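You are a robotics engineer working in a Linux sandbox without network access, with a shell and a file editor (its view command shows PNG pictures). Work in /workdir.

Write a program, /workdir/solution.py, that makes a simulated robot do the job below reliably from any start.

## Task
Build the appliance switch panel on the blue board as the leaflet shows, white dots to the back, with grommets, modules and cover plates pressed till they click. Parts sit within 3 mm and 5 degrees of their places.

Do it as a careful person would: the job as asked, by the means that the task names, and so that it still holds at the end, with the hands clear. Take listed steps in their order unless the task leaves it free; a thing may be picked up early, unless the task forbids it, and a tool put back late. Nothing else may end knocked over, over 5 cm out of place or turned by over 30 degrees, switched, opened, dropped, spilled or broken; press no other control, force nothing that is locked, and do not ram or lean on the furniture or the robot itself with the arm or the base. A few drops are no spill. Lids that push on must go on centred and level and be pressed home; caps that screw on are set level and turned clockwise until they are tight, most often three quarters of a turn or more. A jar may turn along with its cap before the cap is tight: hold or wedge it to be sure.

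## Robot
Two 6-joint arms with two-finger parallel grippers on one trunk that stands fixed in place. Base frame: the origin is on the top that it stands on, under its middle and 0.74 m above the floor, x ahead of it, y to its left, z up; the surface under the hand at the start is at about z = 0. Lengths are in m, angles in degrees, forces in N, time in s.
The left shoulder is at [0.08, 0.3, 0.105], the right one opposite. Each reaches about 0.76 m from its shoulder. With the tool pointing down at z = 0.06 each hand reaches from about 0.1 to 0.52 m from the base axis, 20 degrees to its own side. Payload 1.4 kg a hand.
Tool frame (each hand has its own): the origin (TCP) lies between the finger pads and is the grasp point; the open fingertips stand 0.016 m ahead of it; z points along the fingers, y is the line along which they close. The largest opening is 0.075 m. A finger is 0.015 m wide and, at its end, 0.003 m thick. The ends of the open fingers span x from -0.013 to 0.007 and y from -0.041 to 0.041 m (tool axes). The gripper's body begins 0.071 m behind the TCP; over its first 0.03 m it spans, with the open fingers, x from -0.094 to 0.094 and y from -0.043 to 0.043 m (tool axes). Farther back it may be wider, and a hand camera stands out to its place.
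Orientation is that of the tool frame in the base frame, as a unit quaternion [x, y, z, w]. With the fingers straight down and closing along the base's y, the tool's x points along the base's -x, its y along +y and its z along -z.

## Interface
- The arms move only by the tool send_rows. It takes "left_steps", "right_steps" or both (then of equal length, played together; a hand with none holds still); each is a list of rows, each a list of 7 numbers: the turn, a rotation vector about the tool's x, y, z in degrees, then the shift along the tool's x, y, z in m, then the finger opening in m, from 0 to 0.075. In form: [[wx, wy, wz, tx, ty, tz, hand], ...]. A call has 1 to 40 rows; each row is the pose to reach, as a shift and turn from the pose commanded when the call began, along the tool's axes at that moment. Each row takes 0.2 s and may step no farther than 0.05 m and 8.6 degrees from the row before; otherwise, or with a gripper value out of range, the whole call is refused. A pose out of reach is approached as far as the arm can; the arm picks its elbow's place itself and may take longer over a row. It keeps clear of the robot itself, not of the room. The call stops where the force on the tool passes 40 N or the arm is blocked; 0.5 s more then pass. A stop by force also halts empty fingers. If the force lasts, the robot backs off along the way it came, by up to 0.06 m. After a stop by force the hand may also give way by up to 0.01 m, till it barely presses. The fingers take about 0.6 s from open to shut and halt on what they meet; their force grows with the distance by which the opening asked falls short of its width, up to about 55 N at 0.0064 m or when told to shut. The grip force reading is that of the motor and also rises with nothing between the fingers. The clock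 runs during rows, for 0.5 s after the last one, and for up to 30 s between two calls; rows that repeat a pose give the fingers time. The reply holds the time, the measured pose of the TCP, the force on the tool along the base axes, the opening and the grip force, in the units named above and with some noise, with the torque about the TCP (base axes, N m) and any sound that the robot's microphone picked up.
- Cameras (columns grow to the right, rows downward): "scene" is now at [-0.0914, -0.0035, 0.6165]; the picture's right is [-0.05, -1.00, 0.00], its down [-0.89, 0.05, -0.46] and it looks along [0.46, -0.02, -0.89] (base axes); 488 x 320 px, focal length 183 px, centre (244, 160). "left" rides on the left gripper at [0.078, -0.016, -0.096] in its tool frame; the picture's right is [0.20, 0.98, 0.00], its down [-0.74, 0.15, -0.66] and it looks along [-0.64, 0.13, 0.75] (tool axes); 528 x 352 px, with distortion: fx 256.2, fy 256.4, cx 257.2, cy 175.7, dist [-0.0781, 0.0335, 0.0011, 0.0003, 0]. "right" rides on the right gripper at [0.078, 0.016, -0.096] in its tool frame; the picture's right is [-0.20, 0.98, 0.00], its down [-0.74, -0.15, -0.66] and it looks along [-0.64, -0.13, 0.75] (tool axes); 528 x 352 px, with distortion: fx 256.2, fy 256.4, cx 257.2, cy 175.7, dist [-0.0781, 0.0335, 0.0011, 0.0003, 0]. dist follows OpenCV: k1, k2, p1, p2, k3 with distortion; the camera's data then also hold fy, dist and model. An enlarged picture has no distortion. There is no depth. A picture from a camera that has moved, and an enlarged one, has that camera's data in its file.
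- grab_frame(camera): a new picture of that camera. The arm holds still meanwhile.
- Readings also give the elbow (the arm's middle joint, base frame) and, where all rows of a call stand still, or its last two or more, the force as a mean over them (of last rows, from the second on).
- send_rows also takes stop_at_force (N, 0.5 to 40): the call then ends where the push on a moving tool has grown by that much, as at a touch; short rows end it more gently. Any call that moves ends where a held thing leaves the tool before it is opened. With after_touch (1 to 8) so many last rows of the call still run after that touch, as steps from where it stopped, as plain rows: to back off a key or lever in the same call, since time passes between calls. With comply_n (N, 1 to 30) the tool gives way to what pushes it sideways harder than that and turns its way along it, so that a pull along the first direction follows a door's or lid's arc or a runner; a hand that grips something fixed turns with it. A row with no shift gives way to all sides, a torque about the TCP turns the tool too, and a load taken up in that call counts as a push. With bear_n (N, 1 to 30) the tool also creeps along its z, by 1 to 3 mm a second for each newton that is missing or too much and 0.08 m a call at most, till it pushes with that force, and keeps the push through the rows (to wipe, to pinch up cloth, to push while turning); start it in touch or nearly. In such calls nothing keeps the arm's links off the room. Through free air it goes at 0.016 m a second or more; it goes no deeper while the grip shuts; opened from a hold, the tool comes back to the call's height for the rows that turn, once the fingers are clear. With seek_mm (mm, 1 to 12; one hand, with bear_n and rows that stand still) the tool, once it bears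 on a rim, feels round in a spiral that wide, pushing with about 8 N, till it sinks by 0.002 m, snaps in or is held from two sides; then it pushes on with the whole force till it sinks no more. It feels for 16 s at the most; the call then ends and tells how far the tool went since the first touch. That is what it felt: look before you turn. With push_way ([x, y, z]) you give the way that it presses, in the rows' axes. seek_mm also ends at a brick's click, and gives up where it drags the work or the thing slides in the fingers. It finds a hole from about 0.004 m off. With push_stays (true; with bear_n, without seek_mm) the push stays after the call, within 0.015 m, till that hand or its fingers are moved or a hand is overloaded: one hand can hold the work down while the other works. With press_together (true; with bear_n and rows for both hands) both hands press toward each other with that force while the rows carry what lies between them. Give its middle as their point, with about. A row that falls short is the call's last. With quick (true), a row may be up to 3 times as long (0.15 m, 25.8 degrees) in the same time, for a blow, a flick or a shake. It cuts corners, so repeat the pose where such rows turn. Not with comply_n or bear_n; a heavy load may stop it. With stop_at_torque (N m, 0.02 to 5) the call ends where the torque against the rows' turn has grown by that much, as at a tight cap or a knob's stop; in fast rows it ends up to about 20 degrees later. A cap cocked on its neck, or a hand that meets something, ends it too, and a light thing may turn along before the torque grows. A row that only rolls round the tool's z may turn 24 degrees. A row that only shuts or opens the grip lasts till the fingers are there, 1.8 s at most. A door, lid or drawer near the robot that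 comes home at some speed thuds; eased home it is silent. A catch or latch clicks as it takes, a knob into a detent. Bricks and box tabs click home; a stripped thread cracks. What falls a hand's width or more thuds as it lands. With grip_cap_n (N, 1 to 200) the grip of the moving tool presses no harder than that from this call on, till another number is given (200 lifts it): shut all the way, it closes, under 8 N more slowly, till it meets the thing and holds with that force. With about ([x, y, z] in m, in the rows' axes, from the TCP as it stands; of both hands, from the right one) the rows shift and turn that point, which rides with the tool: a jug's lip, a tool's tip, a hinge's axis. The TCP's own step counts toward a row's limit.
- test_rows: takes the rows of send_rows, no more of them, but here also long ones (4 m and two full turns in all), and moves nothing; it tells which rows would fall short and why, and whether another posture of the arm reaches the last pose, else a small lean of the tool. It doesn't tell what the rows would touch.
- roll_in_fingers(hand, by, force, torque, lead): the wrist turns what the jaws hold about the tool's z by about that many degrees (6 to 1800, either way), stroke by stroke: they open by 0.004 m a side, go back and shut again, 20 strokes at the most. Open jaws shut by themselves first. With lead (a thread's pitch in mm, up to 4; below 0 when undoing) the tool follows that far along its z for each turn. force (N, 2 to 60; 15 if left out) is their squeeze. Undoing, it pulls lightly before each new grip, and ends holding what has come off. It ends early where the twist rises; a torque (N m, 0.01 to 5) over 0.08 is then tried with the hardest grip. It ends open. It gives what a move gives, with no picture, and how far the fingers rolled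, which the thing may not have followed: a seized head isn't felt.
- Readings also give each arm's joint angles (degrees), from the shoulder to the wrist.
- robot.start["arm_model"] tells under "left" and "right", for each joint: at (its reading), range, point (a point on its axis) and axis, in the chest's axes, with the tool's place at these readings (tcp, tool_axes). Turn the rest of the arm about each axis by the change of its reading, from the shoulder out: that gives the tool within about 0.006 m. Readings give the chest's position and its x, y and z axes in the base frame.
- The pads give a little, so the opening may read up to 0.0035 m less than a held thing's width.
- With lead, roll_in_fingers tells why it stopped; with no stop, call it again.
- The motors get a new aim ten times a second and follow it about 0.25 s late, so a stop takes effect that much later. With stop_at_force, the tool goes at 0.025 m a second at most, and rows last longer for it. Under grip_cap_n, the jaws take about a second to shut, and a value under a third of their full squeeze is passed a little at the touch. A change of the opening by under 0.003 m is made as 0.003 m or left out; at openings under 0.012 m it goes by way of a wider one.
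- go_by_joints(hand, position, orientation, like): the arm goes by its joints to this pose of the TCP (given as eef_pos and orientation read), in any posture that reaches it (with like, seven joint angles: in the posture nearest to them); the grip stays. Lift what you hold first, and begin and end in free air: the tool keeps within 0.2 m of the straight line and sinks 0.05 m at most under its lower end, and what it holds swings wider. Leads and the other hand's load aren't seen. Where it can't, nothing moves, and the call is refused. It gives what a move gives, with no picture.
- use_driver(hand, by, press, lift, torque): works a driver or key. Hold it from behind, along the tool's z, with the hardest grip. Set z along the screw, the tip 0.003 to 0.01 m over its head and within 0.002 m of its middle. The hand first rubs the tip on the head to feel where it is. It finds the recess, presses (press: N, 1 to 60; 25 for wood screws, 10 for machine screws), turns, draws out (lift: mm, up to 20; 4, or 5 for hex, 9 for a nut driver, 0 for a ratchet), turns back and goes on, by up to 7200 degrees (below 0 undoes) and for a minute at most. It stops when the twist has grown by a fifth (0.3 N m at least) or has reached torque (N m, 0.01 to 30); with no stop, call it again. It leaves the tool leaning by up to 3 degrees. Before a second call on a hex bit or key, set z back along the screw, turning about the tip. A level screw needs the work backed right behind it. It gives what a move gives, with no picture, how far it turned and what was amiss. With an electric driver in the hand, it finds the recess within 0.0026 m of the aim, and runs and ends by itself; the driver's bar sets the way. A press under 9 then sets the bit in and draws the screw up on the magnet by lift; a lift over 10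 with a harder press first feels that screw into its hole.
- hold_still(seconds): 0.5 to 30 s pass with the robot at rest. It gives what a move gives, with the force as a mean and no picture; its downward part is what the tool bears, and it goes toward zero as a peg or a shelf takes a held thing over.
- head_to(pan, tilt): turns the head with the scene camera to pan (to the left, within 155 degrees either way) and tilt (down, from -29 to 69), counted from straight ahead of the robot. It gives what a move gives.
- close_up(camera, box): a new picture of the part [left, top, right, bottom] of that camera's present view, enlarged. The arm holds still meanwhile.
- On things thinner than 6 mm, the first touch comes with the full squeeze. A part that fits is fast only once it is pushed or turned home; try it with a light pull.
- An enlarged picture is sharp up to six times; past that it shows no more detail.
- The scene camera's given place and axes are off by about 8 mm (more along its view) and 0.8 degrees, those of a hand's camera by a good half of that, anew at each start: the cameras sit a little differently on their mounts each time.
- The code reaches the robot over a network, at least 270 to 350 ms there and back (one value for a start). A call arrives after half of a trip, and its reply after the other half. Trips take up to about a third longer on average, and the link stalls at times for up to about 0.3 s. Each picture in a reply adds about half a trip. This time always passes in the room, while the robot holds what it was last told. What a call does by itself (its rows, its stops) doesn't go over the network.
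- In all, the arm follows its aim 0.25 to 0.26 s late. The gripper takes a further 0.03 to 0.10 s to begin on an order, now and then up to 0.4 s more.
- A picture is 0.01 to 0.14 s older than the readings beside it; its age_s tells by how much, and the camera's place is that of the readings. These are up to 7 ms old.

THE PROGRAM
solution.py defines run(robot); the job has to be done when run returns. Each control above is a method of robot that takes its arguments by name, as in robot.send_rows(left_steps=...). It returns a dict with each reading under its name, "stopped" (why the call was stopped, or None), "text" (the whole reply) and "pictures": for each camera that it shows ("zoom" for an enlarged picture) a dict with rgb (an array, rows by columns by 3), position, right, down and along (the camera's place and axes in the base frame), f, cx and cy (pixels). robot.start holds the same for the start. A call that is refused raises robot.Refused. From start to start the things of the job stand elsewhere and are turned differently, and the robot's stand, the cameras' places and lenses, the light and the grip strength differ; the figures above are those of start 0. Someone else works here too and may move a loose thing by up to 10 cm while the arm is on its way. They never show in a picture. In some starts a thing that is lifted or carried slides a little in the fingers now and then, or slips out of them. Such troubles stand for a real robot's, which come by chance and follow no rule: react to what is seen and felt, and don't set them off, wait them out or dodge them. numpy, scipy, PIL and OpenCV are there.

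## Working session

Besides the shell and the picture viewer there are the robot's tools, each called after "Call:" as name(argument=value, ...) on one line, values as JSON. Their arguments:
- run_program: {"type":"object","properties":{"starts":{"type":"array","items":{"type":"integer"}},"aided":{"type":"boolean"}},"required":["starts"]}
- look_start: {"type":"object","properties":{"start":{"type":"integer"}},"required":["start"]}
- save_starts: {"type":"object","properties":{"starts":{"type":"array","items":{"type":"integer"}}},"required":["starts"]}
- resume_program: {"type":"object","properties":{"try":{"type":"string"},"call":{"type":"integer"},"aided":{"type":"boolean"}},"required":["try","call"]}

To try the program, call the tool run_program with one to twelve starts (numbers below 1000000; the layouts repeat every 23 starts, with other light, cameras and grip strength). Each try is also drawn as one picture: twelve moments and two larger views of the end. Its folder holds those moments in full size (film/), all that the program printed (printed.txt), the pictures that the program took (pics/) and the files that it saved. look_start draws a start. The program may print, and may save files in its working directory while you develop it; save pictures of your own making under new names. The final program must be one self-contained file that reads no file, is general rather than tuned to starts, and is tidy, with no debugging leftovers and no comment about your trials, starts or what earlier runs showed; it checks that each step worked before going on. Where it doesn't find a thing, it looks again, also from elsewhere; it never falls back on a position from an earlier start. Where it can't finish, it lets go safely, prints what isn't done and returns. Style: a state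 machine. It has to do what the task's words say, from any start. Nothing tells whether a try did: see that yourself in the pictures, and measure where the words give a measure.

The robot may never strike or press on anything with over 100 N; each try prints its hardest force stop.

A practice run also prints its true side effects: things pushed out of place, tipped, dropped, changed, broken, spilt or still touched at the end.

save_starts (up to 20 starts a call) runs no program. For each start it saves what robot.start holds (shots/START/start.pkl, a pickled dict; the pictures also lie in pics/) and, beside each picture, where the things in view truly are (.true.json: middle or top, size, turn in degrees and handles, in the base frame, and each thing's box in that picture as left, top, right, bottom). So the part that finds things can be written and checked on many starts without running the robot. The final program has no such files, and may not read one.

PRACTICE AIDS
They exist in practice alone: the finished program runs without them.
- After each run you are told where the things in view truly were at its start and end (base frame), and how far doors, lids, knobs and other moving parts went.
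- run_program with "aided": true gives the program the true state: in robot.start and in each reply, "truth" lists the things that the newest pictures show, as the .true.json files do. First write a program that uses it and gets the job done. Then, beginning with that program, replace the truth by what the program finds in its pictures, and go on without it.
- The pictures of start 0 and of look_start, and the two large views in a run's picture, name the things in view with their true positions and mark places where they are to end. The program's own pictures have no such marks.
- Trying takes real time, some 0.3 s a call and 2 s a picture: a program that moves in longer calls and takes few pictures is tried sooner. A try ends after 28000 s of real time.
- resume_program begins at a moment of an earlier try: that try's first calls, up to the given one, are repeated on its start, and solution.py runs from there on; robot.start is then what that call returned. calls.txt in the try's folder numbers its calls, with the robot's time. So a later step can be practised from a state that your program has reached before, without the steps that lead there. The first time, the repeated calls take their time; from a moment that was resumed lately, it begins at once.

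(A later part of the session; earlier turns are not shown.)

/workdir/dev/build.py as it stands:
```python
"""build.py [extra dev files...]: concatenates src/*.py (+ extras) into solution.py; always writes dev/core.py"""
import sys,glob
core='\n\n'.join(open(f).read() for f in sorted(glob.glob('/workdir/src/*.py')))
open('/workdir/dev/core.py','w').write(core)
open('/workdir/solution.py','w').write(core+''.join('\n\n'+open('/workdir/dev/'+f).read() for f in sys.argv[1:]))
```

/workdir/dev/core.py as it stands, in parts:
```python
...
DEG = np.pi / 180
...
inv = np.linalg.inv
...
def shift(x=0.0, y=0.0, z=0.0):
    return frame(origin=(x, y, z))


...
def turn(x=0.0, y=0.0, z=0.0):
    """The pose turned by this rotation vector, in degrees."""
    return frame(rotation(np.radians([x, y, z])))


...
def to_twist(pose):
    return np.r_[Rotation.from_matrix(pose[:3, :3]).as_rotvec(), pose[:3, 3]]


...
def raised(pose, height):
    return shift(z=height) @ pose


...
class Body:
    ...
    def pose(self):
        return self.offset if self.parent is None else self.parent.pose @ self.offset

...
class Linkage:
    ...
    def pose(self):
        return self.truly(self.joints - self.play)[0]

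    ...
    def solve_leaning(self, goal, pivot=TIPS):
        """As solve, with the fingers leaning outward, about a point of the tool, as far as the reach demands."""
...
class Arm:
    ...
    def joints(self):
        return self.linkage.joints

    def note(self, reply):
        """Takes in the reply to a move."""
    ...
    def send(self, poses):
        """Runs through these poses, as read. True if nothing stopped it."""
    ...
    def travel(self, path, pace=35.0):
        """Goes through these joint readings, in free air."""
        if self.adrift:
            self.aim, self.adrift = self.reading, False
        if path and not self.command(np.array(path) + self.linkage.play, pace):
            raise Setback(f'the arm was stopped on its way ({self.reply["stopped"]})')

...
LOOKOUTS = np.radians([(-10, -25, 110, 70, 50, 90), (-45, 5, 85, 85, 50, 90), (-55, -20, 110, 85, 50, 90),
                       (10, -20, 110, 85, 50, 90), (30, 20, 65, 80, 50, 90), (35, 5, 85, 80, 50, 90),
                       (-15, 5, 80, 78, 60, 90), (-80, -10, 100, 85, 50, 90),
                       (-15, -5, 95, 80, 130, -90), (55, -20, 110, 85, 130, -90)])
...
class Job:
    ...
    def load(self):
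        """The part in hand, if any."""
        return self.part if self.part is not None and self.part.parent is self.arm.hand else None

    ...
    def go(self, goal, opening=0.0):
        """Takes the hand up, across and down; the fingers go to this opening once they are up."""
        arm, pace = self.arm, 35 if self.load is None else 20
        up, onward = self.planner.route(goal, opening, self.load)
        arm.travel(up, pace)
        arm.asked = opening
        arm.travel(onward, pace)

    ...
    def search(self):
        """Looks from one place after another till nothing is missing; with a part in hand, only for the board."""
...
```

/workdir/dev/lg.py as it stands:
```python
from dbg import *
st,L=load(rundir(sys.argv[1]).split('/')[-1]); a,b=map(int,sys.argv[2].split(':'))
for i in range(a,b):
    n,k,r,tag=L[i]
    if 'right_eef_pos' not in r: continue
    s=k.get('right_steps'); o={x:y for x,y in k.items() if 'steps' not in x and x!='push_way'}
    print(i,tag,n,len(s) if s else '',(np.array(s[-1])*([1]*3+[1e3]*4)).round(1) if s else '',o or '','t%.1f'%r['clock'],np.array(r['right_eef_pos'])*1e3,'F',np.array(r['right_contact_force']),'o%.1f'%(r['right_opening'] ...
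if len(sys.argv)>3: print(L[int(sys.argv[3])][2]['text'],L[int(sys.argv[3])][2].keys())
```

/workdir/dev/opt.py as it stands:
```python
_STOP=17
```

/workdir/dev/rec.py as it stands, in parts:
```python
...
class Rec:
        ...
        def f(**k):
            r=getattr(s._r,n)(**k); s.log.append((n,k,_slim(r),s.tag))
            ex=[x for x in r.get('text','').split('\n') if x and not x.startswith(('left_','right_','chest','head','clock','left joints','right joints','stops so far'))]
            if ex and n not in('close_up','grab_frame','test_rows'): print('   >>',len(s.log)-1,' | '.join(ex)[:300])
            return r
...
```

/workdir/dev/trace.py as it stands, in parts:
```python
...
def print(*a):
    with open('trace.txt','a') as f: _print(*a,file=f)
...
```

View /workdir/runs/038_start131/film.png

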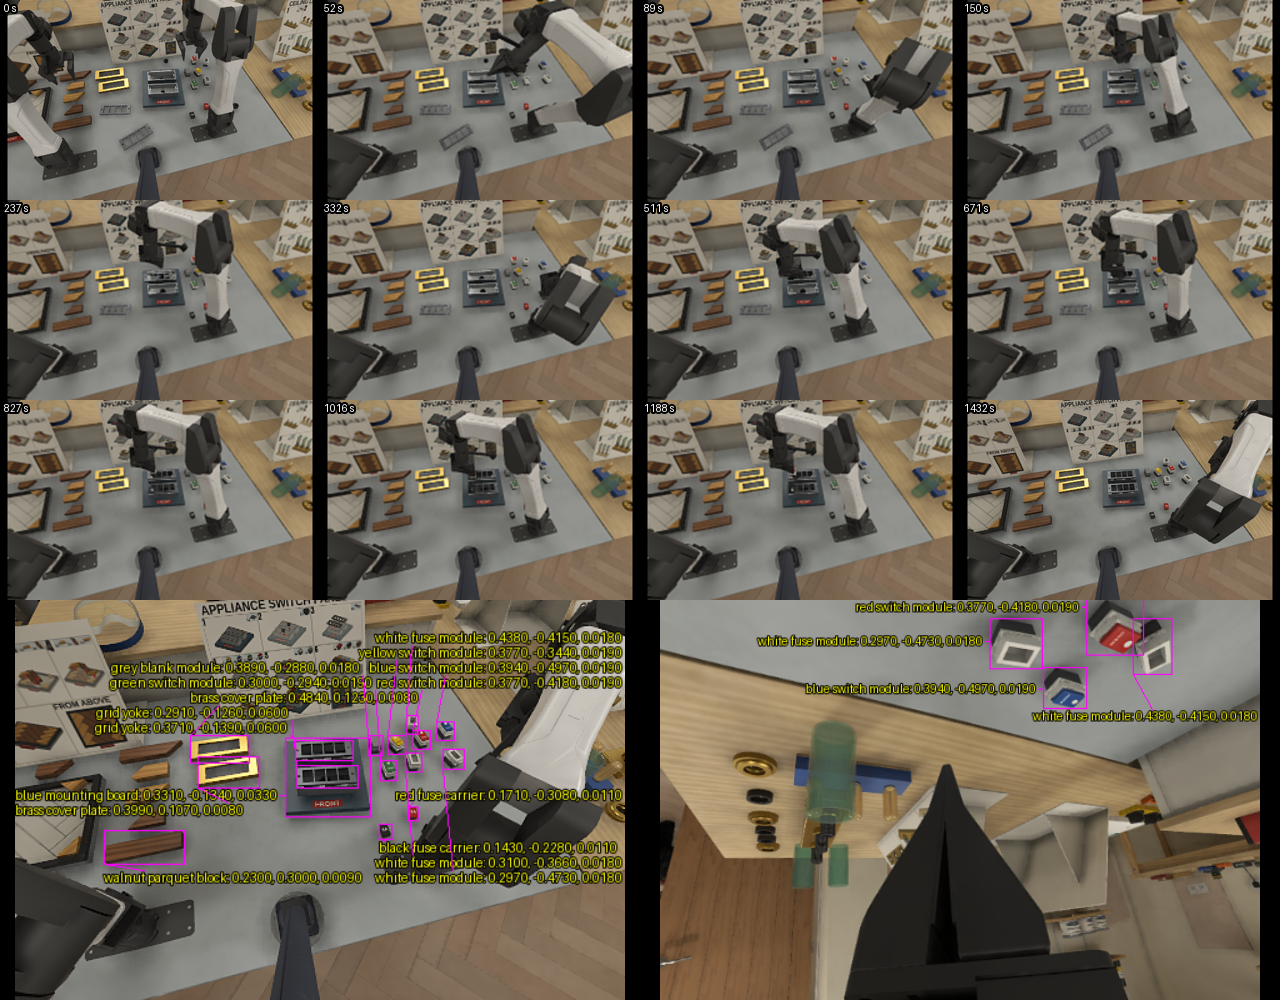

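```bash
cd /workdir/dev; export OMP_NUM_THREADS=1; python3 lg.py 038:131 288:302;  python3 lg.py 038:131 418:440; python3 lg.py 038:131 506:520; python3 lg.py 038:131 76:94; cat x3.py
```

```text
289 align send_rows 3 [ 0.4 -0.   0.2  0.1 -0.5  5.8  0. ]  t447.9 [ 372.3 -136.8   88.3] F [1.6 1.5 0.3] o49.4 g 52.9 
290 align send_rows 3 [0.2 0.2 0.1 0.8 0.1 0.6 0. ]  t449.4 [ 371.5 -137.8   87.5] F [3.2 2.1 0.4] o49.4 g 52.2 
291 align send_rows 3 [-0.3  0.1 -0.1 -0.9 -0.2 -0.5  0. ]  t450.9 [ 371.7 -138.1   89.6] F [-0.4 -0.2 -1.2] o49.4 g 52.2 
292 align send_rows 3 [-0.1  0.1  0.1 -0.9 -0.4  1.7  0. ]  t452.3 [ 372.2 -137.8   89.2] F [-0.9 -0.4 -0.4] o49.4 g 51.9 
294 insert send_rows 5 [-0.1  0.2  0.  -1.6  0.4  8.3  0. ]  t454.9 [ 372.5 -137.    81.9] F [ 0.6  0.2 -0.4] o49.4 g 51.6 
295 insert send_rows 3 [-0.1 -0.  -0.2 -0.2  0.9  1.2  0. ]  t456.4 [ 372.2 -136.9   80.8] F [ 0.1  0.  -0.2] o49.4 g 52.2 
296 insert send_rows 3 [-0.  -0.  -0.4 -0.6  0.7  3.6  0. ]  t457.8 [ 371.3 -136.8   75.6] F [ 0.8  0.2 -0.1] o49.4 g 52.0 
297 insert send_rows 5 [ 0.5 -0.5 -0.4 -7.2 -2.  -5.4  0. ]  t459.8 [ 372.  -134.7   78.7] F [-1.5 -1.7 -0.9] o49.4 g 52.6 
299 recover send_rows 5 [ 0.2  1.1 -0.4  1.3 -0.9 -9.3  0. ]  t462.4 [ 375.1 -129.6   87.8] F [ 0.   0.1 -0.3] o49.4 g 51.9 
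301 carry send_rows 2 [  1.8  -0.6  -0.3  -1.   -1.2 -25.8   0. ]  t464.6 [ 376.8 -124.9  109.6] F [ 2.1  0.7 -0.9] o49.4 g 51.8 
418 align send_rows 3 [ 0.4 -0.1 -0.1 -1.5 -0.7 -1.7  0. ]  t641.8 [ 372.7 -140.5   86.7] F [-0.2  0.4 -0.6] o49.4 g 51.6 
419 align send_rows 3 [ 0.1 -0.1 -0.2 -1.1  0.3 -1.   0. ]  t643.2 [ 374.4 -138.9   88.1] F [ 0.2  0.7 -1.6] o49.4 g 51.7 
420 align send_rows 3 [-0.6  0.5 -0.1  0.9  1.7  0.2  0. ]  t644.7 [ 372.4 -140.    88.9] F [-0.7 -0.3 -0.3] o49.4 g 51.5 
422 insert send_rows 5 [-0.2  0.2  0.1  0.6  0.1  8.1  0. ]  t647.3 [ 372.9 -139.5   83.6] F [-0.1 -0.3  0.8] o49.4 g 51.7 
423 insert send_rows 3 [-0.2  0.2 -0.   0.4  0.6  2.8  0. ]  t648.8 [ 371.9 -138.7   81.1] F [-0.3  0.  -0.9] o49.4 g 51.7 
424 insert send_rows 3 [-0.1 -0.1  0.1  0.8 -0.5  0.2  0. ]  t650.3 [ 371.9 -139.4   79.8] F [-1.   0.2 -0.3] o49.4 g 51.9 
425 insert send_rows 3 [ 0.2 -0.1  0.1  0.8 -1.1 -1.1  0. ]  t651.7 [ 372.7 -140.1   79.8] F [-1.7 -0.4 -0.6] o49.4 g 51.9 
426 insert send_rows 3 [ 0.2 -0.1  0.2  1.  -0.4  2.4  0. ]  t653.2 [ 372.3 -140.1   76.8] F [-0.9  0.9 -0.3] o49.4 g 51.3 
427 insert send_rows 3 [-0.1 -0.2 -0.2  0.4 -0.4  3.   0. ]  t654.6 [ 373.2 -140.7   76.2] F [-0.3 -0.5 -0.7] o49.4 g 51.9 
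428 insert send_rows 3 [ 0.   0.2 -0.1  0.4  0.2  2.4  0. ]  t656.1 [ 373.1 -141.3   73.3] F [-2.8 -1.3 -0.7] o49.4 g 51.4 
429 insert send_rows 4 [-0.1  0.5 -0.3 -4.8  0.1 -4.3  0. ]  t657.8 [ 372.7 -138.8   76.4] F [-1.5 -0.3 -1. ] o49.4 g 52.1 
431 press send_rows 4 [-1.2  0.9 -0.4 -1.6  2.7  2.9  0. ]  t660.2 [ 371.7 -137.9   75.4] F [ 0.5 -1.7  0.1] o49.4 g 51.3 
432 press send_rows 3 [ 0.2  0.9 -0.3 -1.8 -0.4 -2.8  0. ]  t661.6 [ 372.1 -137.7   76.8] F [-1.2 -1.2 -0.4] o49.4 g 52.4 
433 release send_rows 5 [-0.   0.  -0.   0.   0.   0.  54.4]  t663.5 [ 372.1 -137.5   76.9] F [-0.5 -0.4 -0.1] o54.4 g 0.0 
434 release send_rows 3 [ -0.    0.    0.   -1.2   0.2 -13.9  54.4]  t664.9 [ 373.3 -135.6   90.7] F [-0.6 -0.5 -1.7] o54.4 g 0.1 
435 release send_rows 3 [-0.2  0.2  0.3  2.1  0.9 -0.4 54.4]  t666.4 [ 373.5 -135.7   92.9] F [2.3 1.6 0.5] o54.4 g 0.0 
436 release send_rows 3 [-0.2  0.1  0.2  2.2  1.1  1.8 54.4]  t667.8 [ 370.3 -137.9   89.3] F [2.8 2.4 1. ] o54.4 g 0.1 
437 release send_rows 3 [ 0.3 -0.2  0.2 -0.3 -2.  -1.7 54.4]  t669.3 [ 372.5 -137.5   92.1] F [-0.4 -1.3 -0.3] o54.4 g 0.0 
507 align send_rows 3 [-0.   0.1 -0.3 -0.7 -0.4  9.7  0. ]  t770.3 [380. -98. 111.] F [ 0.8  0.7 -0.2] o35.0 g 51.7 
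508 align send_rows 3 [-0.   0.5  0.2  0.4  0.8  1.5  0. ]  t771.7 [378.6 -98.5 107.3] F [-0.6 -0.2 -0.1] o35.0 g 51.6 
509 align send_rows 3 [ 0.3 -0.1  0.  -1.1  0.  -2.2  0. ]  t773.2 [379.4 -97.6 109. ] F [-0.6 -0.3 -1.1] o35.0 g 52.3 
510 align send_rows 3 [-0.  -0.  -0.2 -0.6  1.2 -0.5  0. ]  t774.6 [378.5 -97.  109.5] F [0.9 0.2 1.2] o35.0 g 51.7 
512 insert send_rows 4 [-0.1 -0.  -0.3  0.4  0.6  6.6  0. ]  t777.4 [378.3 -97.3 103. ] F [ 0.2  0.2 -0.9] o35.0 g 52.0 
513 insert send_rows 3 [ 0.2 -0.1  0.1  0.2  0.3  5.8  0. ]  t778.9 [377.6 -97.5  95.6] F [0.3 0.5 0.2] o35.0 g 52.1 
514 insert send_rows 3 [ 0.2 -0.1  0.1 -0.5 -0.3  4.1  0. ]  t780.3 [378.5 -96.9  91.6] F [0.7 0.5 0.6] o35.0 g 52.0 
515 insert send_rows 3 [-0.1 -0.   0.1  0.3  0.6  5.7  0. ]  t781.8 [378.3 -96.4  87. ] F [1.1 0.  1. ] o35.0 g 51.9 
516 insert send_rows 4 [ 0.1  0.6 -0.7 -5.7 -1.6 -3.   0. ]  t783.5 [378.2 -95.   91.1] F [ 0.1 -0.7 -0.6] o35.0 g 52.2 
518 recover send_rows 5 [  1.    0.7  -0.5  -1.4  -1.  -10.6   0. ]  t786.4 [378.2 -94.6 100.2] F [-0.2 -1.1 -1. ] o35.0 g 51.9 
76 align send_rows 3 [ 0.   0.   0.2  0.6 -1.1  0.2  0. ]  t107.2 [ 371.  -139.    52.1] F [-0.2  0.7 -0.3] o25.2 g 52.1 
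77 align send_rows 3 [ 0.1 -0.1  0.3  0.3 -1.4 -0.3  0. ]  t108.7 [ 371.8 -138.9   51.3] F [-3.4 -2.2 -1.2] o25.2 g 52.4 
78 align send_rows 3 [ 0.   0.   0.   0.8 -0.8 -1.1  0. ]  t110.2 [ 372.4 -139.9   50.8] F [-0.7  0.2 -0.7] o25.2 g 51.4 
80 insert send_rows 3 [-0.1 -0.1 -0.   0.1 -0.1  5.6  0. ]  t112.3 [ 372.6 -139.8   47. ] F [-0.3 -0.2  0.7] o25.2 g 52.1 
81 insert send_rows 3 [-0.2  0.1 -0.   0.3  0.1  4.3  0. ]  t113.8 [ 373.2 -140.1   43.3] F [-0.6  0.6  2.7] o25.2 g 51.6 
82 insert send_rows 3 [ 0.1  0.1 -0.1  0.   0.8  0.6  0. ]  t115.3 [ 373.1 -140.1   43.4] F [-0.2  0.2  2. ] o25.2 g 52.0 
83 insert send_rows 3 [-0.8 -0.1  0.1 -0.5  1.6  2.5  0. ]  t116.7 [ 372.7 -139.4   43.1] F [-0.9  0.4  3.3] o25.2 g 52.1 
85 press send_rows 4 [-0.9  0.1 -0.1 -0.4  2.3  6.1  0. ]  t119.0 [ 372.6 -138.9   42.7] F [ 0.8 -0.2  5.8] o25.2 g 52.0 
86 press send_rows 5 [-1.1  0.2  0.  -0.1  2.6  8.1  0. ]  t120.9 [ 371.9 -138.1   42.4] F [0.2 0.7 9.2] o25.2 g 52.2 
87 press send_rows 5 [-1.3  0.2 -0.  -0.3  3.3  8.   0. ]  t122.8 [ 371.8 -138.5   41.9] F [ 0.8  0.1 13.5] o25.2 g 52.0 
88 press send_rows 5 [-1.1  0.2  0.1  1.1  2.6  8.1  0. ]  t124.6 [ 371.5 -138.2   40.6] F [ 1.3  1.2 15.3] o25.2 g 52.5 
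89 press send_rows 9 [  3.9  -0.9  -0.1  -1.7  -7.3 -25.8   0. ]  t127.3 [ 371.6 -138.4   41.8] F [-0.8 -0.5  4.9] o25.1 g 52.1 
90 release send_rows 5 [ 0. -0.  0.  0. -0.  0. 31.]  t129.5 [ 371.6 -138.3   40.4] F [-0.3 -0.6  2.7] o30.9 g 0.2 
91 release send_rows 9 [ -0.    0.    0.   -1.1   0.7 -51.7  31. ]  t132.2 [ 370.6 -139.6   81.7] F [-1.4 -1.  -1.7] o31.1 g 0.1 
92 release send_rows 3 [  1.7  -1.    0.1  -0.3  -1.9 -10.7  31. ]  t133.7 [ 372.5 -136.9   92.5] F [2.  1.6 0.2] o31.1 g 0.0 
93 release send_rows 3 [ 0.2  0.5  0.1  2.1 -0.5  0.1 31. ]  t135.1 [ 371.9 -138.4   92.4] F [2.8 1.8 1.1] o31.1 g 0.0 
from dbg import *
st,L=load(rundir(sys.argv[1]).split('/')[-1])
lk=Linkage(st,'right',Belief())
def rd(r): return frame(Rotation.from_quat(r['right_orientation']).as_matrix(),1e3*np.array(r['right_eef_pos']))
aim=rd(st); rng=[tuple(map(int,s.split(':'))) for s in sys.argv[2:]]
for i,(n,k,r,tag) in enumerate(L):
    if n!='send_rows' or 'right_steps' not in k: continue
    row=np.array(k['right_steps'][-1]); aim=aim@from_twist(np.r_[row[:3]*DEG,row[3:6]*1e3])
    if r['stopped'] or 'out of reach' in r['text']: aim=rd(r)
    if any(a<=i<b for a,b in rng):
        q=np.radians(r['right_joint angles'])[JOINTS]; q2=lk.read(rd(r),q); qa=lk.read(aim,q)
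        R=rd(r); print(i,tag[:3],'tips',apply(R,TIPS).round(1),'z',(R[:2,2]/DEG).round(1),'F',np.array(r['right_contact_force']),'q',(q/DEG).round(1),'lead',((qa-q2)/DEG).round(1),r.get('heard') or '')
```

```bash
cd /workdir/dev; export OMP_NUM_THREADS=1; python3 - <<'EOF'
import glob,pickle,re,collections
C=collections.Counter(); ex={}
for d in sorted(glob.glob('/workdir/runs/0[23]*')):
    try: st,L=pickle.load(open(d+'/log.pkl','rb'))
    except Exception: continue
    for i,(n,k,r,t) in enumerate(L):
        if n=='send_rows' and (r['stopped'] or 'out of reach' in r['text']):
            rows=len(list(k.values())[0]); s=r['stopped'] or [l for l in r['text'].split('\n') if 'out of reach' in l][0]
            m=re.search(r'row (\d+)',s); last=m and int(m[1])==rows
            key=(re.sub(r'[\d.]+(, [\d.]+)*','#',s)[:230],bool(last), 'measured one' in r['text']); C[key]+=1; ex[key]=(d[-12:],i)
for k,v in C.most_common(): print(v,k,ex[k])
st,L=pickle.load(open('/workdir/runs/038_start131/log.pkl','rb'))
print(L[168][2]['text'][:900]); print(len(L[168][1]['right_steps']))
EOF
python3 x3.py 038:131 160:176 290:302
```

```text
125 ('stopped in row # (right hand): the held thing left the tool; the commanded pose is now the measured one', True, True) ('038_start127', 734)
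71 ('stopped in row # (right hand): the held thing left the tool; the commanded pose is now the measured one', False, True) ('038_start131', 168)
52 ('stopped in row # (right hand): the force on the tool passed its limit at # N (the readings are from after the stop); the commanded pose is now the measured one', False, True) ('038_start132', 845)
22 ("right hand out of reach, approached as far as the arm can: row # (row #: the arm would meet the robot's body; short by # m and # degrees)", False, False) ('/030_start23', 2997)
12 ("right hand out of reach, approached as far as the arm can: row # (row #: the arm would meet the robot's body; short by # m and # degrees)", True, False) ('038_start138', 361)
9 ('stopped in row # (left hand): the arm was blocked (arm near the other arm); the commanded pose is now the measured one', True, True) ('038_start130', 3003)
8 ("right hand out of reach, approached as far as the arm can: row # (row #: the arm can't take that pose from this posture; short by # m and # degrees)", False, False) ('/035_start60', 266)
5 ('stopped in row # (right hand): the force on the tool passed its limit at # N (the readings are from after the stop); the commanded pose is now the measured one', True, True) ('/033_start57', 298)
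1 ("stopped in row # (right hand): the arm was blocked (arm near the robot's body); the commanded pose is now the measured one", True, True) ('s/022_start0', 38)
1 ('stopped in row # (right hand): the arm was blocked (upper arm on something outside); the commanded pose is now the measured one', False, True) ('/022_start13', 335)
1 ("stopped in row # (right hand): the arm was blocked (arm near the robot's body); the commanded pose is now the measured one", False, True) ('s/026_start0', 101)
1 ('stopped in row # (right hand): the arm was blocked; the commanded pose is now the measured one', True, True) ('s/026_start4', 241)
clock: 237.1
left_eef_pos: [0.174, 0.4365, 0.197]
left_orientation: [-0.412, 0.885, 0.092, 0.194]
left_contact_force: [0.9, -0.9, 0.4]
left_wrist_torque: [0.01, 0.01, 0.02]
left_opening: 0.075
left_grip_force: 0.1
left_joint angles: [-50.0, -30.5, 0.0, 110.6, 75.1, 90.2, 0.0]
left_elbow: [-0.0129, 0.2129, 0.3331]
right_eef_pos: [0.3722, -0.1385, 0.124]
right_orientation: [-0.662, 0.749, 0.011, -0.007]
right_contact_force: [-1.5, -1.3, 0.0]
right_wrist_torque: [-0.01, -0.03, -0.01]
right_opening: 0.0
right_grip_force: 35.5
right_joint angles: [32.4, 24.8, 0.0, 74.4, 81.8, 88.9, -50.6]
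right_elbow: [0.1709, -0.2301, 0.3451]
right joints allow a turn about the tool's z of: [180.0, -60.0]
chest position: [-0.0, -0.0001, 0.105]
chest axes: [[1.0, 0.0, 0.0], [0.0, 1.0, 0.0], [0.0, 0.0, 1.0]]
head pan, tilt: [-13.8, 59.4]
stopped in row 19 (right hand): the held thing left the tool; the command
20
160 app tips [109.7  38.1   4.3] z [-1.2  0. ] F [-0.4 -0.4  1.7] q [ 84.5  27.3  94.6  58.2  88.7 -28. ] lead [-0.   0.3  0.1 -0.1  0.2  0. ] 
162 gra tips [109.5  38.3   4.4] z [-1.2  0. ] F [-0.1  1.3  0.6] q [ 84.5  27.3  94.7  58.1  88.8 -28. ] lead [-0.   0.3  0.1 -0.2  0.2 -0. ] 
163 gra tips [110.1  36.1   7.7] z [-1.4 -0.6] F [-0.1 -0.3 -1.9] q [ 84.4  27.3  94.   59.4  88.8 -28.1] lead [ 0.1 -0.3 -0.6  0.6  0.3  0.2] 
164 gra tips [109.5  38.2  13.8] z [-1.3 -0.3] F [ 0.4 -0.1 -1.2] q [ 84.5  27.   92.9  60.5  88.8 -28.1] lead [ 0.1 -0.6 -0.4  0.4  0.3  0.2] 
167 car tips [110.6  36.9  57.6] z [-1.3 -0.8] F [-0.3  1.2 -1.1] q [ 84.3  25.3  85.3  70.3  88.8 -28.2] lead [ 0.1 -0.4 -0.4  0.3  0.   0.1] 
168 car tips [ 371.8 -138.4  108. ] z [-1.4  0.4] F [-1.5 -1.3  0. ] q [ 32.4  24.8  74.4  81.8  88.9 -50.6] lead [0. 0. 0. 0. 0. 0.] 
169 rec tips [ 371.8 -137.9  108. ] z [-1.4  0.4] F [0.4 0.5 0.2] q [ 32.4  24.8  74.4  81.7  88.9 -50.6] lead [-0.1 -0.1  0.1 -0.  -0.   0. ] 
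171 hun tips [ 357.2 -116.1  135.3] z [-1.1  0.8] F [ 0.6 -0.4  0.8] q [23.9 18.7 77.  85.  88.8 83.6] lead [ 0.  -0.5  0.3 -0.1 -0.2  0.2] 
290 ali tips [ 370.9 -140.6   71.8] z [-2.1 -9.9] F [3.2 2.1 0.4] q [ 35.9  31.2  75.8  80.6  96.8 -46.6] lead [-0.9 -0.5  2.5 -1.4 -0.6 -0.1] 
291 ali tips [ 371.1 -140.8   73.8] z [-2.3 -9.8] F [-0.4 -0.2 -1.2] q [ 35.8  31.3  75.1  81.3  96.6 -46.7] lead [-0.8 -0.2  2.4 -1.5 -0.6  0. ] 
292 ali tips [ 371.6 -140.5   73.4] z [-2.3 -9.8] F [-0.9 -0.4 -0.4] q [ 35.8  31.5  75.   81.3  96.7 -46.7] lead [-0.7  0.   2.5 -1.7 -0.5  0.2] 
294 ins tips [ 371.9 -139.8   66.2] z [ -2.3 -10. ] F [ 0.6  0.2 -0.4] q [ 35.9  31.8  76.2  79.8  96.7 -46.5] lead [-0.7 -0.1  3.  -2.  -0.6  0. ] 
295 ins tips [ 371.5 -139.7   65.1] z [ -2.3 -10. ] F [ 0.1  0.  -0.2] q [ 35.9  31.8  76.4  79.6  96.7 -46.4] lead [-0.7 -0.3  3.2 -2.  -0.6 -0.3] 
296 ins tips [ 370.6 -139.6   59.9] z [-2.4 -9.9] F [ 0.8  0.2 -0.1] q [ 36.   31.7  77.6  78.5  96.7 -46.7] lead [-0.7 -0.2  2.8 -1.6 -0.6 -0.2] 
297 ins tips [ 371.2 -137.7   63. ] z [ -2.9 -10.6] F [-1.5 -1.7 -0.9] q [ 36.3  32.9  75.5  80.4  96.8 -46.7] lead [-0.3 -0.6  2.7 -2.8 -0.9  0. ] 
299 rec tips [ 374.6 -132.6   72.1] z [ -1.9 -10.6] F [ 0.   0.1 -0.3] q [ 36.9  33.3  72.6  82.1  97.4 -46.5] lead [-0.6 -0.4  2.8 -1.7 -0.6 -0.2] 
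301 car tips [ 376.6 -127.8   93.9] z [ -0.6 -10.5] F [ 2.1  0.7 -0.9] q [ 37.6  33.1  67.8  86.   98.  -46.4] lead [-0.6 -1.   2.7 -1.7 -0.5 -0.1] 
```

```bash
cd /workdir/dev; export OMP_NUM_THREADS=1; python3 x3.py 038:131 171:290 | sed 's/z \[[^]]*\]//' | cut -c1-170
```

```text
171 hun tips [ 357.2 -116.1  135.3]  F [ 0.6 -0.4  0.8] q [23.9 18.7 77.  85.  88.8 83.6] lead [ 0.  -0.5  0.3 -0.1 -0.2  0.2] 
178 hun tips [ 356.7 -151.   187.4]  F [1.3 2.1 1. ] q [ 34.6   6.1  81.   83.8  90.6 -88.3] lead [ 0.1 -0.6  0.2 -0.2  0.1 -0.1] 
184 cho tips [ 356.4 -151.6  188.5]  F [ 0.4 -0.3  0.2] q [ 34.6   5.7  81.2  83.7  90.6 -88.6] lead [ 0.2 -0.3  0.2 -0.2  0.1  0. ] 
188 app tips [361.  -59.9 101.5]  F [2.7 1.9 0.7] q [ 43.7  13.2  92.4  56.3 110.7  46.9] lead [ 0.4  0.5 -0.1  0.   0.3  0.1] 
190 app tips [360.2 -56.7  80.6]  F [ 0.2 -0.3  1. ] q [ 45.2  13.6  97.   51.1 112.9  47.4] lead [ 0.2  0.5  0.2 -0.3  0.4  0.4] 
192 app tips [372.9 -58.2  59.8]  F [0.9 1.  0.9] q [ 43.8  16.2  98.6  46.7 113.   46.6] lead [-0.2  0.1  0.6 -0.6 -0.3 -0.1] 
193 app tips [373.  -58.5  59.7]  F [0.4 1.7 1.3] q [ 43.6  15.9  98.9  46.3 112.7  46.5] lead [-0.5 -0.   0.7 -0.4 -0.4 -0.4] 
194 app tips [374.4 -61.1  59.6]  F [-0.3  2.1  0.1] q [ 43.1  15.6  99.4  45.9 112.5  46.1] lead [-0.3  0.   0.4  0.  -0.5 -0.5] 
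195 app tips [372.6 -61.5  59.2]  F [1.6 1.6 0.9] q [ 43.2  15.6  99.5  46.1 112.2  45.7] lead [-0.3  0.2  0.   0.3 -0.4 -0.1] 
196 app tips [371.5 -62.2  58.7]  F [ 0.7 -0.1  0.3] q [ 43.1  15.6  99.3  46.6 112.   45.8] lead [-0.1  0.2 -0.2  0.1 -0.1  0.1] 
197 app tips [372.7 -61.4  59.7]  F [-0.4 -1.8  0.3] q [ 43.3  15.8  99.1  46.7 112.5  46.2] lead [-0.1  0.2 -0.2 -0.1 -0.2 -0.1] 
198 app tips [373.9 -60.6  59.6]  F [-0.9 -2.1 -0.9] q [ 43.1  15.8  99.1  46.2 112.2  45.9] lead [ 0.2  0.1 -0.2 -0.  -0.1 -0. ] 
200 app tips [372.7 -59.2  59.7]  F [-0.2 -0.8 -0.1] q [ 43.4  15.8  99.1  46.3 112.2  46. ] lead [ 0.1  0.1 -0.3  0.3 -0.1  0.1] 
201 gra tips [372.8 -59.2  59.7]  F [ 0.8  0.8 -0.7] q [ 43.4  15.7  99.1  46.2 112.2  46. ] lead [ 0.1  0.2 -0.4  0.4 -0.2  0.1] 
202 gra tips [371.6 -60.1  65.7]  F [ 0.  -1.  -0.3] q [ 43.4  15.7  97.6  48.3 112.2  46.1] lead [ 0.1 -0.2 -0.7  0.5 -0.   0.1] 
205 car tips [371.2 -60.4  92. ]  F [-1.4 -0.3 -1.1] q [ 43.4  15.5  91.8  55.  112.2  46. ] lead [ 0.  -0.5 -0.5  0.4 -0.1 -0.2] 
206 car tips [ 212.1 -416.6   19. ]  F [ 1.3 -1.   1.1] q [-48.9 -30.7 148.9  42.   68.2 -47.2] lead [-0.7 -0.3  0.1 -0.7 -0.4 -0.4] 
208 set tips [ 211.7 -421.1   12. ]  F [ 0.9  1.1 -0.1] q [-50.2 -30.3 150.6  39.3  67.7 -48. ] lead [-0.2 -0.1  0.3 -1.  -0.3 -0.2] 
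209 set tips [ 212.6 -421.2   11. ]  F [ 0.  -0.1 -0.6] q [-50.  -30.1 150.7  38.8  67.7 -47.8] lead [ 0.  -0.2  0.3 -0.9 -0.2 -0.1] 
210 set tips [ 213.4 -419.7   11. ]  F [-0.2 -0.6  0.2] q [-49.4 -30.1 150.7  38.8  67.8 -47.7] lead [-0.  -0.2  0.3 -0.8 -0.2 -0.1] 
211 set tips [ 213.9 -419.7    5.3]  F [-0.8  0.4 -0.3] q [-49.3 -29.7 151.9  36.9  67.8 -47.5] lead [-0.1 -0.1  0.5 -0.9 -0.1 -0.1] 
212 set tips [ 214.2 -419.2    5.3]  F [-0.4  0.8 -0.4] q [-49.1 -29.7 151.9  36.9  67.8 -47.4] lead [-0.4  0.1  0.6 -1.  -0.1 -0.3] 
213 set tips [ 214.2 -419.2    5.3]  F [-0.7 -0.3  0.4] q [-49.1 -29.7 151.9  36.9  67.8 -47.4] lead [-0.7  0.3  0.7 -1.1 -0.  -0.5] 
214 set tips [ 214.2 -419.2    5.3]  F [-1.2 -0.4 -0.3] q [-49.1 -29.7 151.9  36.9  67.9 -47.4] lead [-1.   0.6  0.9 -1.3  0.  -0.7] 
215 set tips [ 214.2 -419.2    5.3]  F [0.  0.1 0.7] q [-49.1 -29.7 151.9  36.9  67.9 -47.4] lead [-1.3  0.8  1.  -1.4  0.1 -0.9] 
216 set tips [ 214.2 -419.2    5.3]  F [-0.5 -1.   0.4] q [-49.1 -29.7 151.9  36.9  67.9 -47.4] lead [-1.5  1.   1.1 -1.5  0.1 -1.1] 
217 set tips [ 214.2 -419.2    5.3]  F [-0.8  1.   0.9] q [-49.1 -29.7 151.9  36.9  67.9 -47.4] lead [-1.8  1.2  1.3 -1.6  0.2 -1.4] 
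218 set tips [ 218.7 -413.    10.3]  F [-0.1  0.3 -1.2] q [-47.3 -30.7 151.4  38.   67.8 -45.8] lead [-2.1  1.1  0.6 -0.9 -0.1 -1.9] 
219 set tips [ 218.7 -413.7   11.6]  F [-0.4  0.7  0.4] q [-47.4 -31.1 151.4  38.   67.7 -45.8] lead [-1.8  1.5  0.6 -1.1  0.1 -1.6] 
220 set tips [ 210.1 -416.6   30.5]  F [ 1.4  0.7 -0.9] q [-50.5 -33.6 147.9  44.8  66.6 -48.9] lead [-1.8  0.7  0.8 -0.2  0.1 -1.7] 
221 set tips [ 208.2 -414.1   32.1]  F [-0.1  0.4  0.1] q [-50.5 -34.5 147.9  45.9  66.6 -49.3] lead [-1.9  0.8  1.  -0.3  0.1 -1.5] 
223 hun tips [ 244.2 -434.4  104. ]  F [-0.4  1.1 -2.2] q [-46.5 -26.8 128.4  55.3  67.3 -45.6] lead [-1.5  0.5  1.2 -0.3  0.1 -1.3] 
224 hun tips [ 242.6 -450.5  146. ]  F [-0.4  0.7 -1.6] q [-51.1  -8.2 104.   83.3  88.8  83.9] lead [-1.4  0.5  1.3 -0.7  0.7 -0.6] 
231 hun tips [ 202.8 -487.1  144.4]  F [-2.   1.3 -1.9] q [-42.1  -8.5 104.4  83.3  89.7 -86. ] lead [-1.1  0.3  1.8 -1.2  0.6 -0.8] 
239 app tips [ 220.9 -473.6   56.7]  F [ 0.  -0.4  0. ] q [-56.9   9.2 109.1  69.6  84.1  28.7] lead [-1.5  1.2  1.3 -1.4  0.6 -0.4] 
241 app tips [ 213.2 -476.5   27.5]  F [ 1.6 -1.8  0.7] q [-58.8  11.9 113.3  64.   84.2  28.4] lead [-1.5  1.2  1.6 -1.8  1.  -0.6] 
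244 rec tips [ 220.  -473.6   35.1]  F [ 0.2 -0.2 -0.5] q [-57.5  11.  112.4  65.1  83.5  29. ] lead [-1.2  0.8  0.9 -1.1  0.6 -0.5] 
246 sea tips [ 226.4 -469.9   59.2]  F [ 0.7 -0.8 -1.1] q [-56.4   9.2 108.8  70.   82.8  29.4] lead [-1.   0.7  1.1 -1.3  0.8 -0.3] 
247 sea tips [ 272.5 -509.4  247.8]  F [-0.5  1.2 -2.2] q [-75.3  -7.   96.4  84.3  49.2  95.7] lead [-0.6  0.1  1.5 -1.2  0.9  0.1] 
253 sea tips [ 313.4 -367.   240.2]  F [ 0.1 -0.4  1. ] q [-50.3 -17.4 106.3  83.6  49.2  96.5] lead [-0.9  0.4  1.7 -0.6  0.8 -0.5] 
257 sea tips [ 407.4 -393.2  251.7]  F [-1.6  1.2 -1.1] q [-40.    7.4  81.1  84.1  49.2  96.5] lead [-0.9  0.6  1.9 -1.1  0.7 -0.6] 
260 sea tips [ 318.8 -497.8  251. ]  F [-0.2  1.1 -1.5] q [-10.   -1.4  90.1  79.8 129.7 -83.2] lead [-1.  -0.5  2.8 -1.7  0.3 -0.8] 
263 cho tips [ 318.1 -497.7  252.2]  F [-0.1  0.1 -1.2] q [ -9.8  -1.4  90.1  80.1 130.1 -83.1] lead [-1.1 -0.7  3.  -2.2 -0.2 -1.1] 
269 app tips [ 242.  -400.1   54.1]  F [ 2.  -0.1  0.4] q [  -7.7  -20.2  136.2   61.6  100.3 -100.9] lead [-1.2  0.2  2.1 -1.2 -0.6 -0.8] 
271 app tips [ 228.8 -397.4   23.2]  F [ 0.5  0.3 -0.5] q [  -8.   -20.   143.1   55.9   99.6 -101.3] lead [-1.5  0.7  1.6 -1.1 -0.4 -0.7] 
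272 app tips [ 228.  -398.4   23.1]  F [-0.5  0.9 -0.3] q [  -8.3  -19.9  143.1   55.9   99.6 -101.1] lead [-1.5  1.2  1.3 -1.1 -0.1 -0.6] 
274 app tips [ 229.2 -404.5    4. ]  F [-2.2  1.7 -0.1] q [ -10.2  -17.   145.9   50.1   99.7 -102.6] lead [-1.2  1.2  1.8 -1.7  0.1 -0.4] 
275 app tips [ 229.8 -404.6    2. ]  F [1.6 0.  0.4] q [  -9.8  -16.5  146.2   49.4  100.  -102.2] lead [-1.   0.6  2.1 -1.7 -0.  -0.5] 
276 app tips [ 229.4 -402.5    1.9]  F [0.9 0.  0.3] q [  -9.3  -17.2  146.7   49.2  100.  -102.1] lead [-1.3  0.9  1.8 -1.5 -0.1 -0.7] 
278 gra tips [ 229.7 -402.7    1.9]  F [1.4 0.  0.9] q [  -9.3  -17.3  146.8   49.   100.  -102.1] lead [-1.3  1.   1.6 -1.3 -0.3 -0.8] 
279 gra tips [ 229.7 -403.2    7.7]  F [ 0.4  0.6 -0.8] q [  -9.4  -17.5  145.4   51.1  100.  -102.3] lead [-1.5  0.5  1.  -0.7 -0.3 -1. ] 
280 gra tips [ 232.3 -403.3   12.1]  F [ 1.  -0.5 -0.5] q [  -9.3  -17.6  144.4   52.   100.  -102.3] lead [-1.7  0.1  1.4 -1.1 -0.2 -1. ] 
283 car tips [ 253.4 -408.5   67.8]  F [-0.8  0.4 -2. ] q [  -9.8  -17.4  131.1   64.   100.  -103.3] lead [-1.4  0.1  1.7 -1.2 -0.  -1. ] 
284 car tips [ 376.4 -134.8   92.7]  F [ 0.5  1.1 -0.4] q [ 36.4  31.9  69.7  85.   97.3 -46.4] lead [-0.7 -0.2  2.9 -1.7 -0.9 -0.3] 
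286 ali tips [ 369.9 -138.8   78.3]  F [1.2 1.  0.6] q [ 36.2  31.8  73.5  83.   96.5 -46.7] lead [-0.8 -0.5  2.9 -1.8 -0.9 -0.2] 
287 ali tips [ 370.9 -139.5   77.9]  F [ 0.4  0.2 -0.6] q [ 35.9  31.8  73.5  82.8  96.4 -46.7] lead [-0.9 -0.8  2.8 -1.8 -0.7 -0.2] 
289 ali tips [ 371.6 -139.5   72.5]  F [1.6 1.5 0.3] q [ 35.9  31.7  74.8  81.3  96.4 -46.7] lead [-0.8 -0.9  3.2 -2.  -0.4 -0. ] 
```

```bash
cd /workdir/dev; cat > anch.py <<'EOF'
_STOP=1
def _meddle(J,robot):
    def anchor(a,pose):
        t=a.reply['clock']; q0=a.joints.copy()
        try:
            r=robot.go_by_joints(hand=a.side,position=(pose[:3,3]/1e3).tolist(),orientation=Rotation.from_matrix(pose[:3,:3]).as_quat().tolist(),like=a.reply[a.side+'_joint angles'])
        except robot.Refused as e: print('REFUSED',e); return
        a.note(r); a.aim=pose
        print('ANCHOR dt %.1f moved'%(r['clock']-t),(a.joints-q0)/DEG,'lead',a.lead/DEG,'open',a.opening,r['stopped'],'|',r['text'].split('head pan')[-1][14:].replace('\n',' '))
    def probe(a):
        L=[]
        for d in ((0,0,8),(0,0,0),(0,0,-8),(0,0,0)):
            base=a.aim if not L else base
            a.send([shift(*d)@base]*3); L.append(to_twist(inv(a.reading)@a.aim)*_U)
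        print('   probe mean offset',(L[1]+L[3])/2)
    def carry(f=J.carry):
        s=f(); a=J.arm
        a.travel([a.linkage.solve_leaning(raised(a.hand.pose,50))])
        print('lead',a.lead/DEG); probe(a)
        anchor(a,a.aim); probe(a)
        a.aim=shift(6,-5,8)@a.aim; print('corrupted',a.lead/DEG); probe(a)
        anchor(a,a.aim); probe(a)
        a.aim=shift(-6,5,-8)@a.aim@turn(x=2); print('corrupted',a.lead/DEG)
        anchor(a,a.reading); probe(a)
        for q in [LOOKOUTS[0],LOOKOUTS[2],LOOKOUTS[8],np.radians((30,20,70,85,90,115)),np.radians((30,20,70,85,90,-115)),np.radians((30,50,31,95,90,0))]:
            J.go(q); anchor(a,a.aim)
        return f()
    J.carry=carry
EOF
python3 build.py rec.py opt.py anch.py trace.py; sed -i 's/^_STOP=17/_STOP=17/' opt.py; python3 -c "
import pickle,numpy as np
st,L=pickle.load(open('/workdir/runs/038_start131/log.pkl','rb')); print(st['arm_model']['right']['range'])"
```

```text
[[-148.0, 173.0], [-88.0, 118.0], [0.0, 0.0], [2.0, 175.0], [-88.0, 88.0], [2.0, 178.0], [-118.0, 118.0]]
```

Call:
run_program(starts=[131])

```text
start 131: the program ran to its end; ended at 1652 s after 1431 calls; force stops 0; side effects: none; picture: runs/039_start131/film.png
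truly, at the start (base frame, m): blue mounting board middle [0.331, -0.134, 0.033], turned -99.0 degrees; grid yoke middle [0.109, 0.035, 0.004], turned -70.0 degrees; grid yoke middle [0.26, 0.112, 0.004], turned -101.0 degrees; black fuse carrier middle [0.143, -0.228, 0.011], turned -90.0 degrees; red fuse carrier middle [0.171, -0.308, 0.011], turned -106.0 degrees; cable grommet middle [0.144, -0.448, 0.008], turned -122.0 degrees; brass cover plate middle [0.399, 0.107, 0.008], turned -91.0 degrees; cable grommet middle [0.509, -0.2, 0.008], turned -91.0 degrees; brass cover plate middle [0.484, 0.123, 0.008], turned -93.0 degrees; red switch module middle [0.466, -0.354, 0.019], turned -99.0 degrees; green switch module middle [0.3, -0.294, 0.019], turned -89.0 degrees; blue switch module middle [0.394, -0.497, 0.019], turned -84.0 degrees; yellow switch module middle [0.377, -0.344, 0.019], turned -73.0 degrees; grey blank module middle [0.389, -0.288, 0.018], turned -92.0 degrees; white fuse module middle [0.31, -0.366, 0.018], turned -99.0 degrees; white fuse module middle [0.438, -0.415, 0.018], turned -113.0 degrees
truly, at the end (base frame, m): blue mounting board middle [0.331, -0.134, 0.033], turned -99.0 degrees; grid yoke middle [0.109, 0.035, 0.004], turned -70.0 degrees; grid yoke middle [0.26, 0.112, 0.004], turned -101.0 degrees; black fuse carrier middle [0.143, -0.228, 0.011], turned -90.0 degrees; red fuse carrier middle [0.171, -0.308, 0.011], turned -106.0 degrees; cable grommet middle [0.426, -0.139, 0.029], turned 31.0 degrees; brass cover plate middle [0.399, 0.107, 0.008], turned -91.0 degrees; cable grommet middle [0.509, -0.2, 0.008], turned -91.0 degrees; brass cover plate middle [0.484, 0.123, 0.008], turned -93.0 degrees; red switch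 module middle [0.466, -0.354, 0.019], turned -99.0 degrees; green switch module middle [0.3, -0.294, 0.019], turned -89.0 degrees; blue switch module middle [0.394, -0.497, 0.019], turned -84.0 degrees; yellow switch module middle [0.377, -0.344, 0.019], turned -73.0 degrees; grey blank module middle [0.389, -0.288, 0.018], turned -92.0 degrees; white fuse module middle [0.31, -0.366, 0.018], turned -99.0 degrees; white fuse module middle [0.438, -0.415, 0.018], turned -113.0 degrees
fitted 0 calls 1431
```

```bash
cd /workdir/dev; head -48 ../runs/039_start131/trace.txt | cut -c1-260
```

```text
[0 t0] prepare 
[2 t8] search 
   missing []
[52 t64] choose 
[54 t68] approach black grommet at [ 146. -445.    0.] side 0 lean 0
[63 t80] grasp 
[66 t84] carry open 25.2 in hand [-0.17 -0.27  0.   -0.76 -0.22 -1.35]
lead [-0.08 -0.63  0.38 -0.33  0.05 -0.08]
   probe mean offset [ 0.25 -0.16  0.    0.02  0.16 -1.34]
ANCHOR dt 1.0 moved [0. 0. 0. 0. 0. 0.] lead [ 0.01 -0.06 -0.33  0.27  0.01  0.01] open 25.2 None | , 59.4]
   probe mean offset [ 0.22 -0.03 -0.12 -0.76 -0.35 -1.98]
corrupted [-0.91  1.05 -4.18  2.89  0.09 -1.16]
   probe mean offset [ 0.14  0.05  0.    3.96 -6.67 -9.77]
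ANCHOR dt 1.1 moved [-0.86  0.61 -3.77  2.7   0.03 -0.86] lead [-0.18  0.37 -0.2   0.17  0.08 -0.18] open 25.1 None | , 59.4]
   probe mean offset [-0.1   0.15  0.04  0.5  -0.6   0.2 ]
corrupted [ 1.62 -2.33  4.95 -4.04  1.36  1.69]
ANCHOR dt 1.0 moved [ 0.04  0.04 -0.03 -0.01  0.    0.04] lead [-0.04 -0.04  0.03  0.01 -0.   -0.04] open 25.1 None | , 59.4]
   probe mean offset [ 0.19 -0.13 -0.04 -0.06 -0.35 -1.  ]
ANCHOR dt 1.0 moved [-0.45 -0.06  0.11  0.04 -0.2  -0.34] lead [ 0.04 -0.04  0.09 -0.09 -0.22  0.09] open 25.1 None | , 59.4]
ANCHOR dt 1.1 moved [ 0.09 -0.1   0.04 -0.03  0.05  0.16] lead [-0.19  0.28 -0.28  0.41 -0.17  0.07] open 25.1 None | , 59.4]
ANCHOR dt 1.0 moved [-0.05 -0.03  0.05 -0.06 -0.01 -0.06] lead [ 0.06 -0.1   0.01 -0.23  0.2  -0.43] open 25.1 None | , 59.4]
ANCHOR dt 1.0 moved [-0.03  0.02 -0.06  0.03 -0.01 -0.19] lead [ 0.13  0.11  0.03 -0.14 -0.2   0.34] open 25.1 None | , 59.4]
ANCHOR dt 1.1 moved [ 0.11  0.04 -0.19  0.15  0.    0.  ] lead [ 0.02 -0.07  0.17 -0.22  0.1  -0.28] open 25.1 None | , 59.4]
CARRY: there is no free way
[148 t164] recover 
[149 t182] search 
   missing []
[149 t182] choose 
[149 t182] carry open 25.0 in hand [0. 0. 0. 0. 0. 0.]
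lead [ 0.01 -0.54 -0.28  0.32  0.18  0.1 ]
   probe mean offset [ 0.41 -0.25  0.   -0.3   0.09 -2.19]
ANCHOR dt 1.0 moved [ 0.15  0.02 -0.01 -0.01  0.    0.07] lead [-0.04 -0.43 -0.02 -0.01  0.07  0.05] open 25.0 None | , 59.4]
   probe mean offset [ 0.37 -0.2   0.09  0.    0.1  -2.14]
corrupted [-1.08  0.63 -3.6   2.5   0.05 -0.99]
   probe mean offset [  0.37  -0.2    0.     3.7   -6.56 -10.24]
ANCHOR dt 1.0 moved [-0.94  0.46 -3.42  2.26 -0.02 -1.03] lead [-0.07  0.3  -0.26  0.3   0.09  0.02] open 25.0 None | , 59.4]
   probe mean offset [-0.06  0.11  0.09  0.87  0.42  0.14]
corrupted [ 1.71 -2.71  5.39 -4.21  1.35  1.79]
ANCHOR dt 1.1 moved [ 0.08 -0.07  0.13 -0.19  0.09  0.08] lead [-0.08  0.07 -0.13  0.19 -0.1  -0.08] open 25.0 None | , 59.4]
   probe mean offset [ 0.11 -0.13  0.   -0.43 -0.88 -1.98]
ANCHOR dt 1.0 moved [ 0.06  0.11 -0.1   0.13  0.03  0.  ] lead [-0.35 -0.28  0.32 -0.1  -0.55 -0.02] open 25.0 None | , 59.4]
ANCHOR dt 1.0 moved [-0.06  0.15 -0.05  0.14 -0.07 -0.3 ] lead [ 0.15  0.04 -0.15  0.16  0.08  0.27] open 25.0 None | , 59.4]
ANCHOR dt 1.0 moved [-0.06 -0.07  0.08 -0.13 -0.1  -0.09] lead [ 0.28 -0.02  0.08 -0.2   0.61 -0.06] open 24.9 None | , 59.4]
ANCHOR dt 1.0 moved [ 0.05 -0.18  0.17 -0.11 -0.03  0.13] lead [ 0.09 -0.17  0.26 -0.13 -0.11 -0.02] open 24.9 None | , 59.4]
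ANCHOR dt 1.0 moved [-0.19  0.16 -0.13  0.13 -0.02 -0.05] lead [ 0.11 -0.06 -0.16  0.09  0.11 -0.22] open 24.9 None | , 59.4]
CARRY: there is no free way
[230 t256] recover 
[231 t274] search 
```

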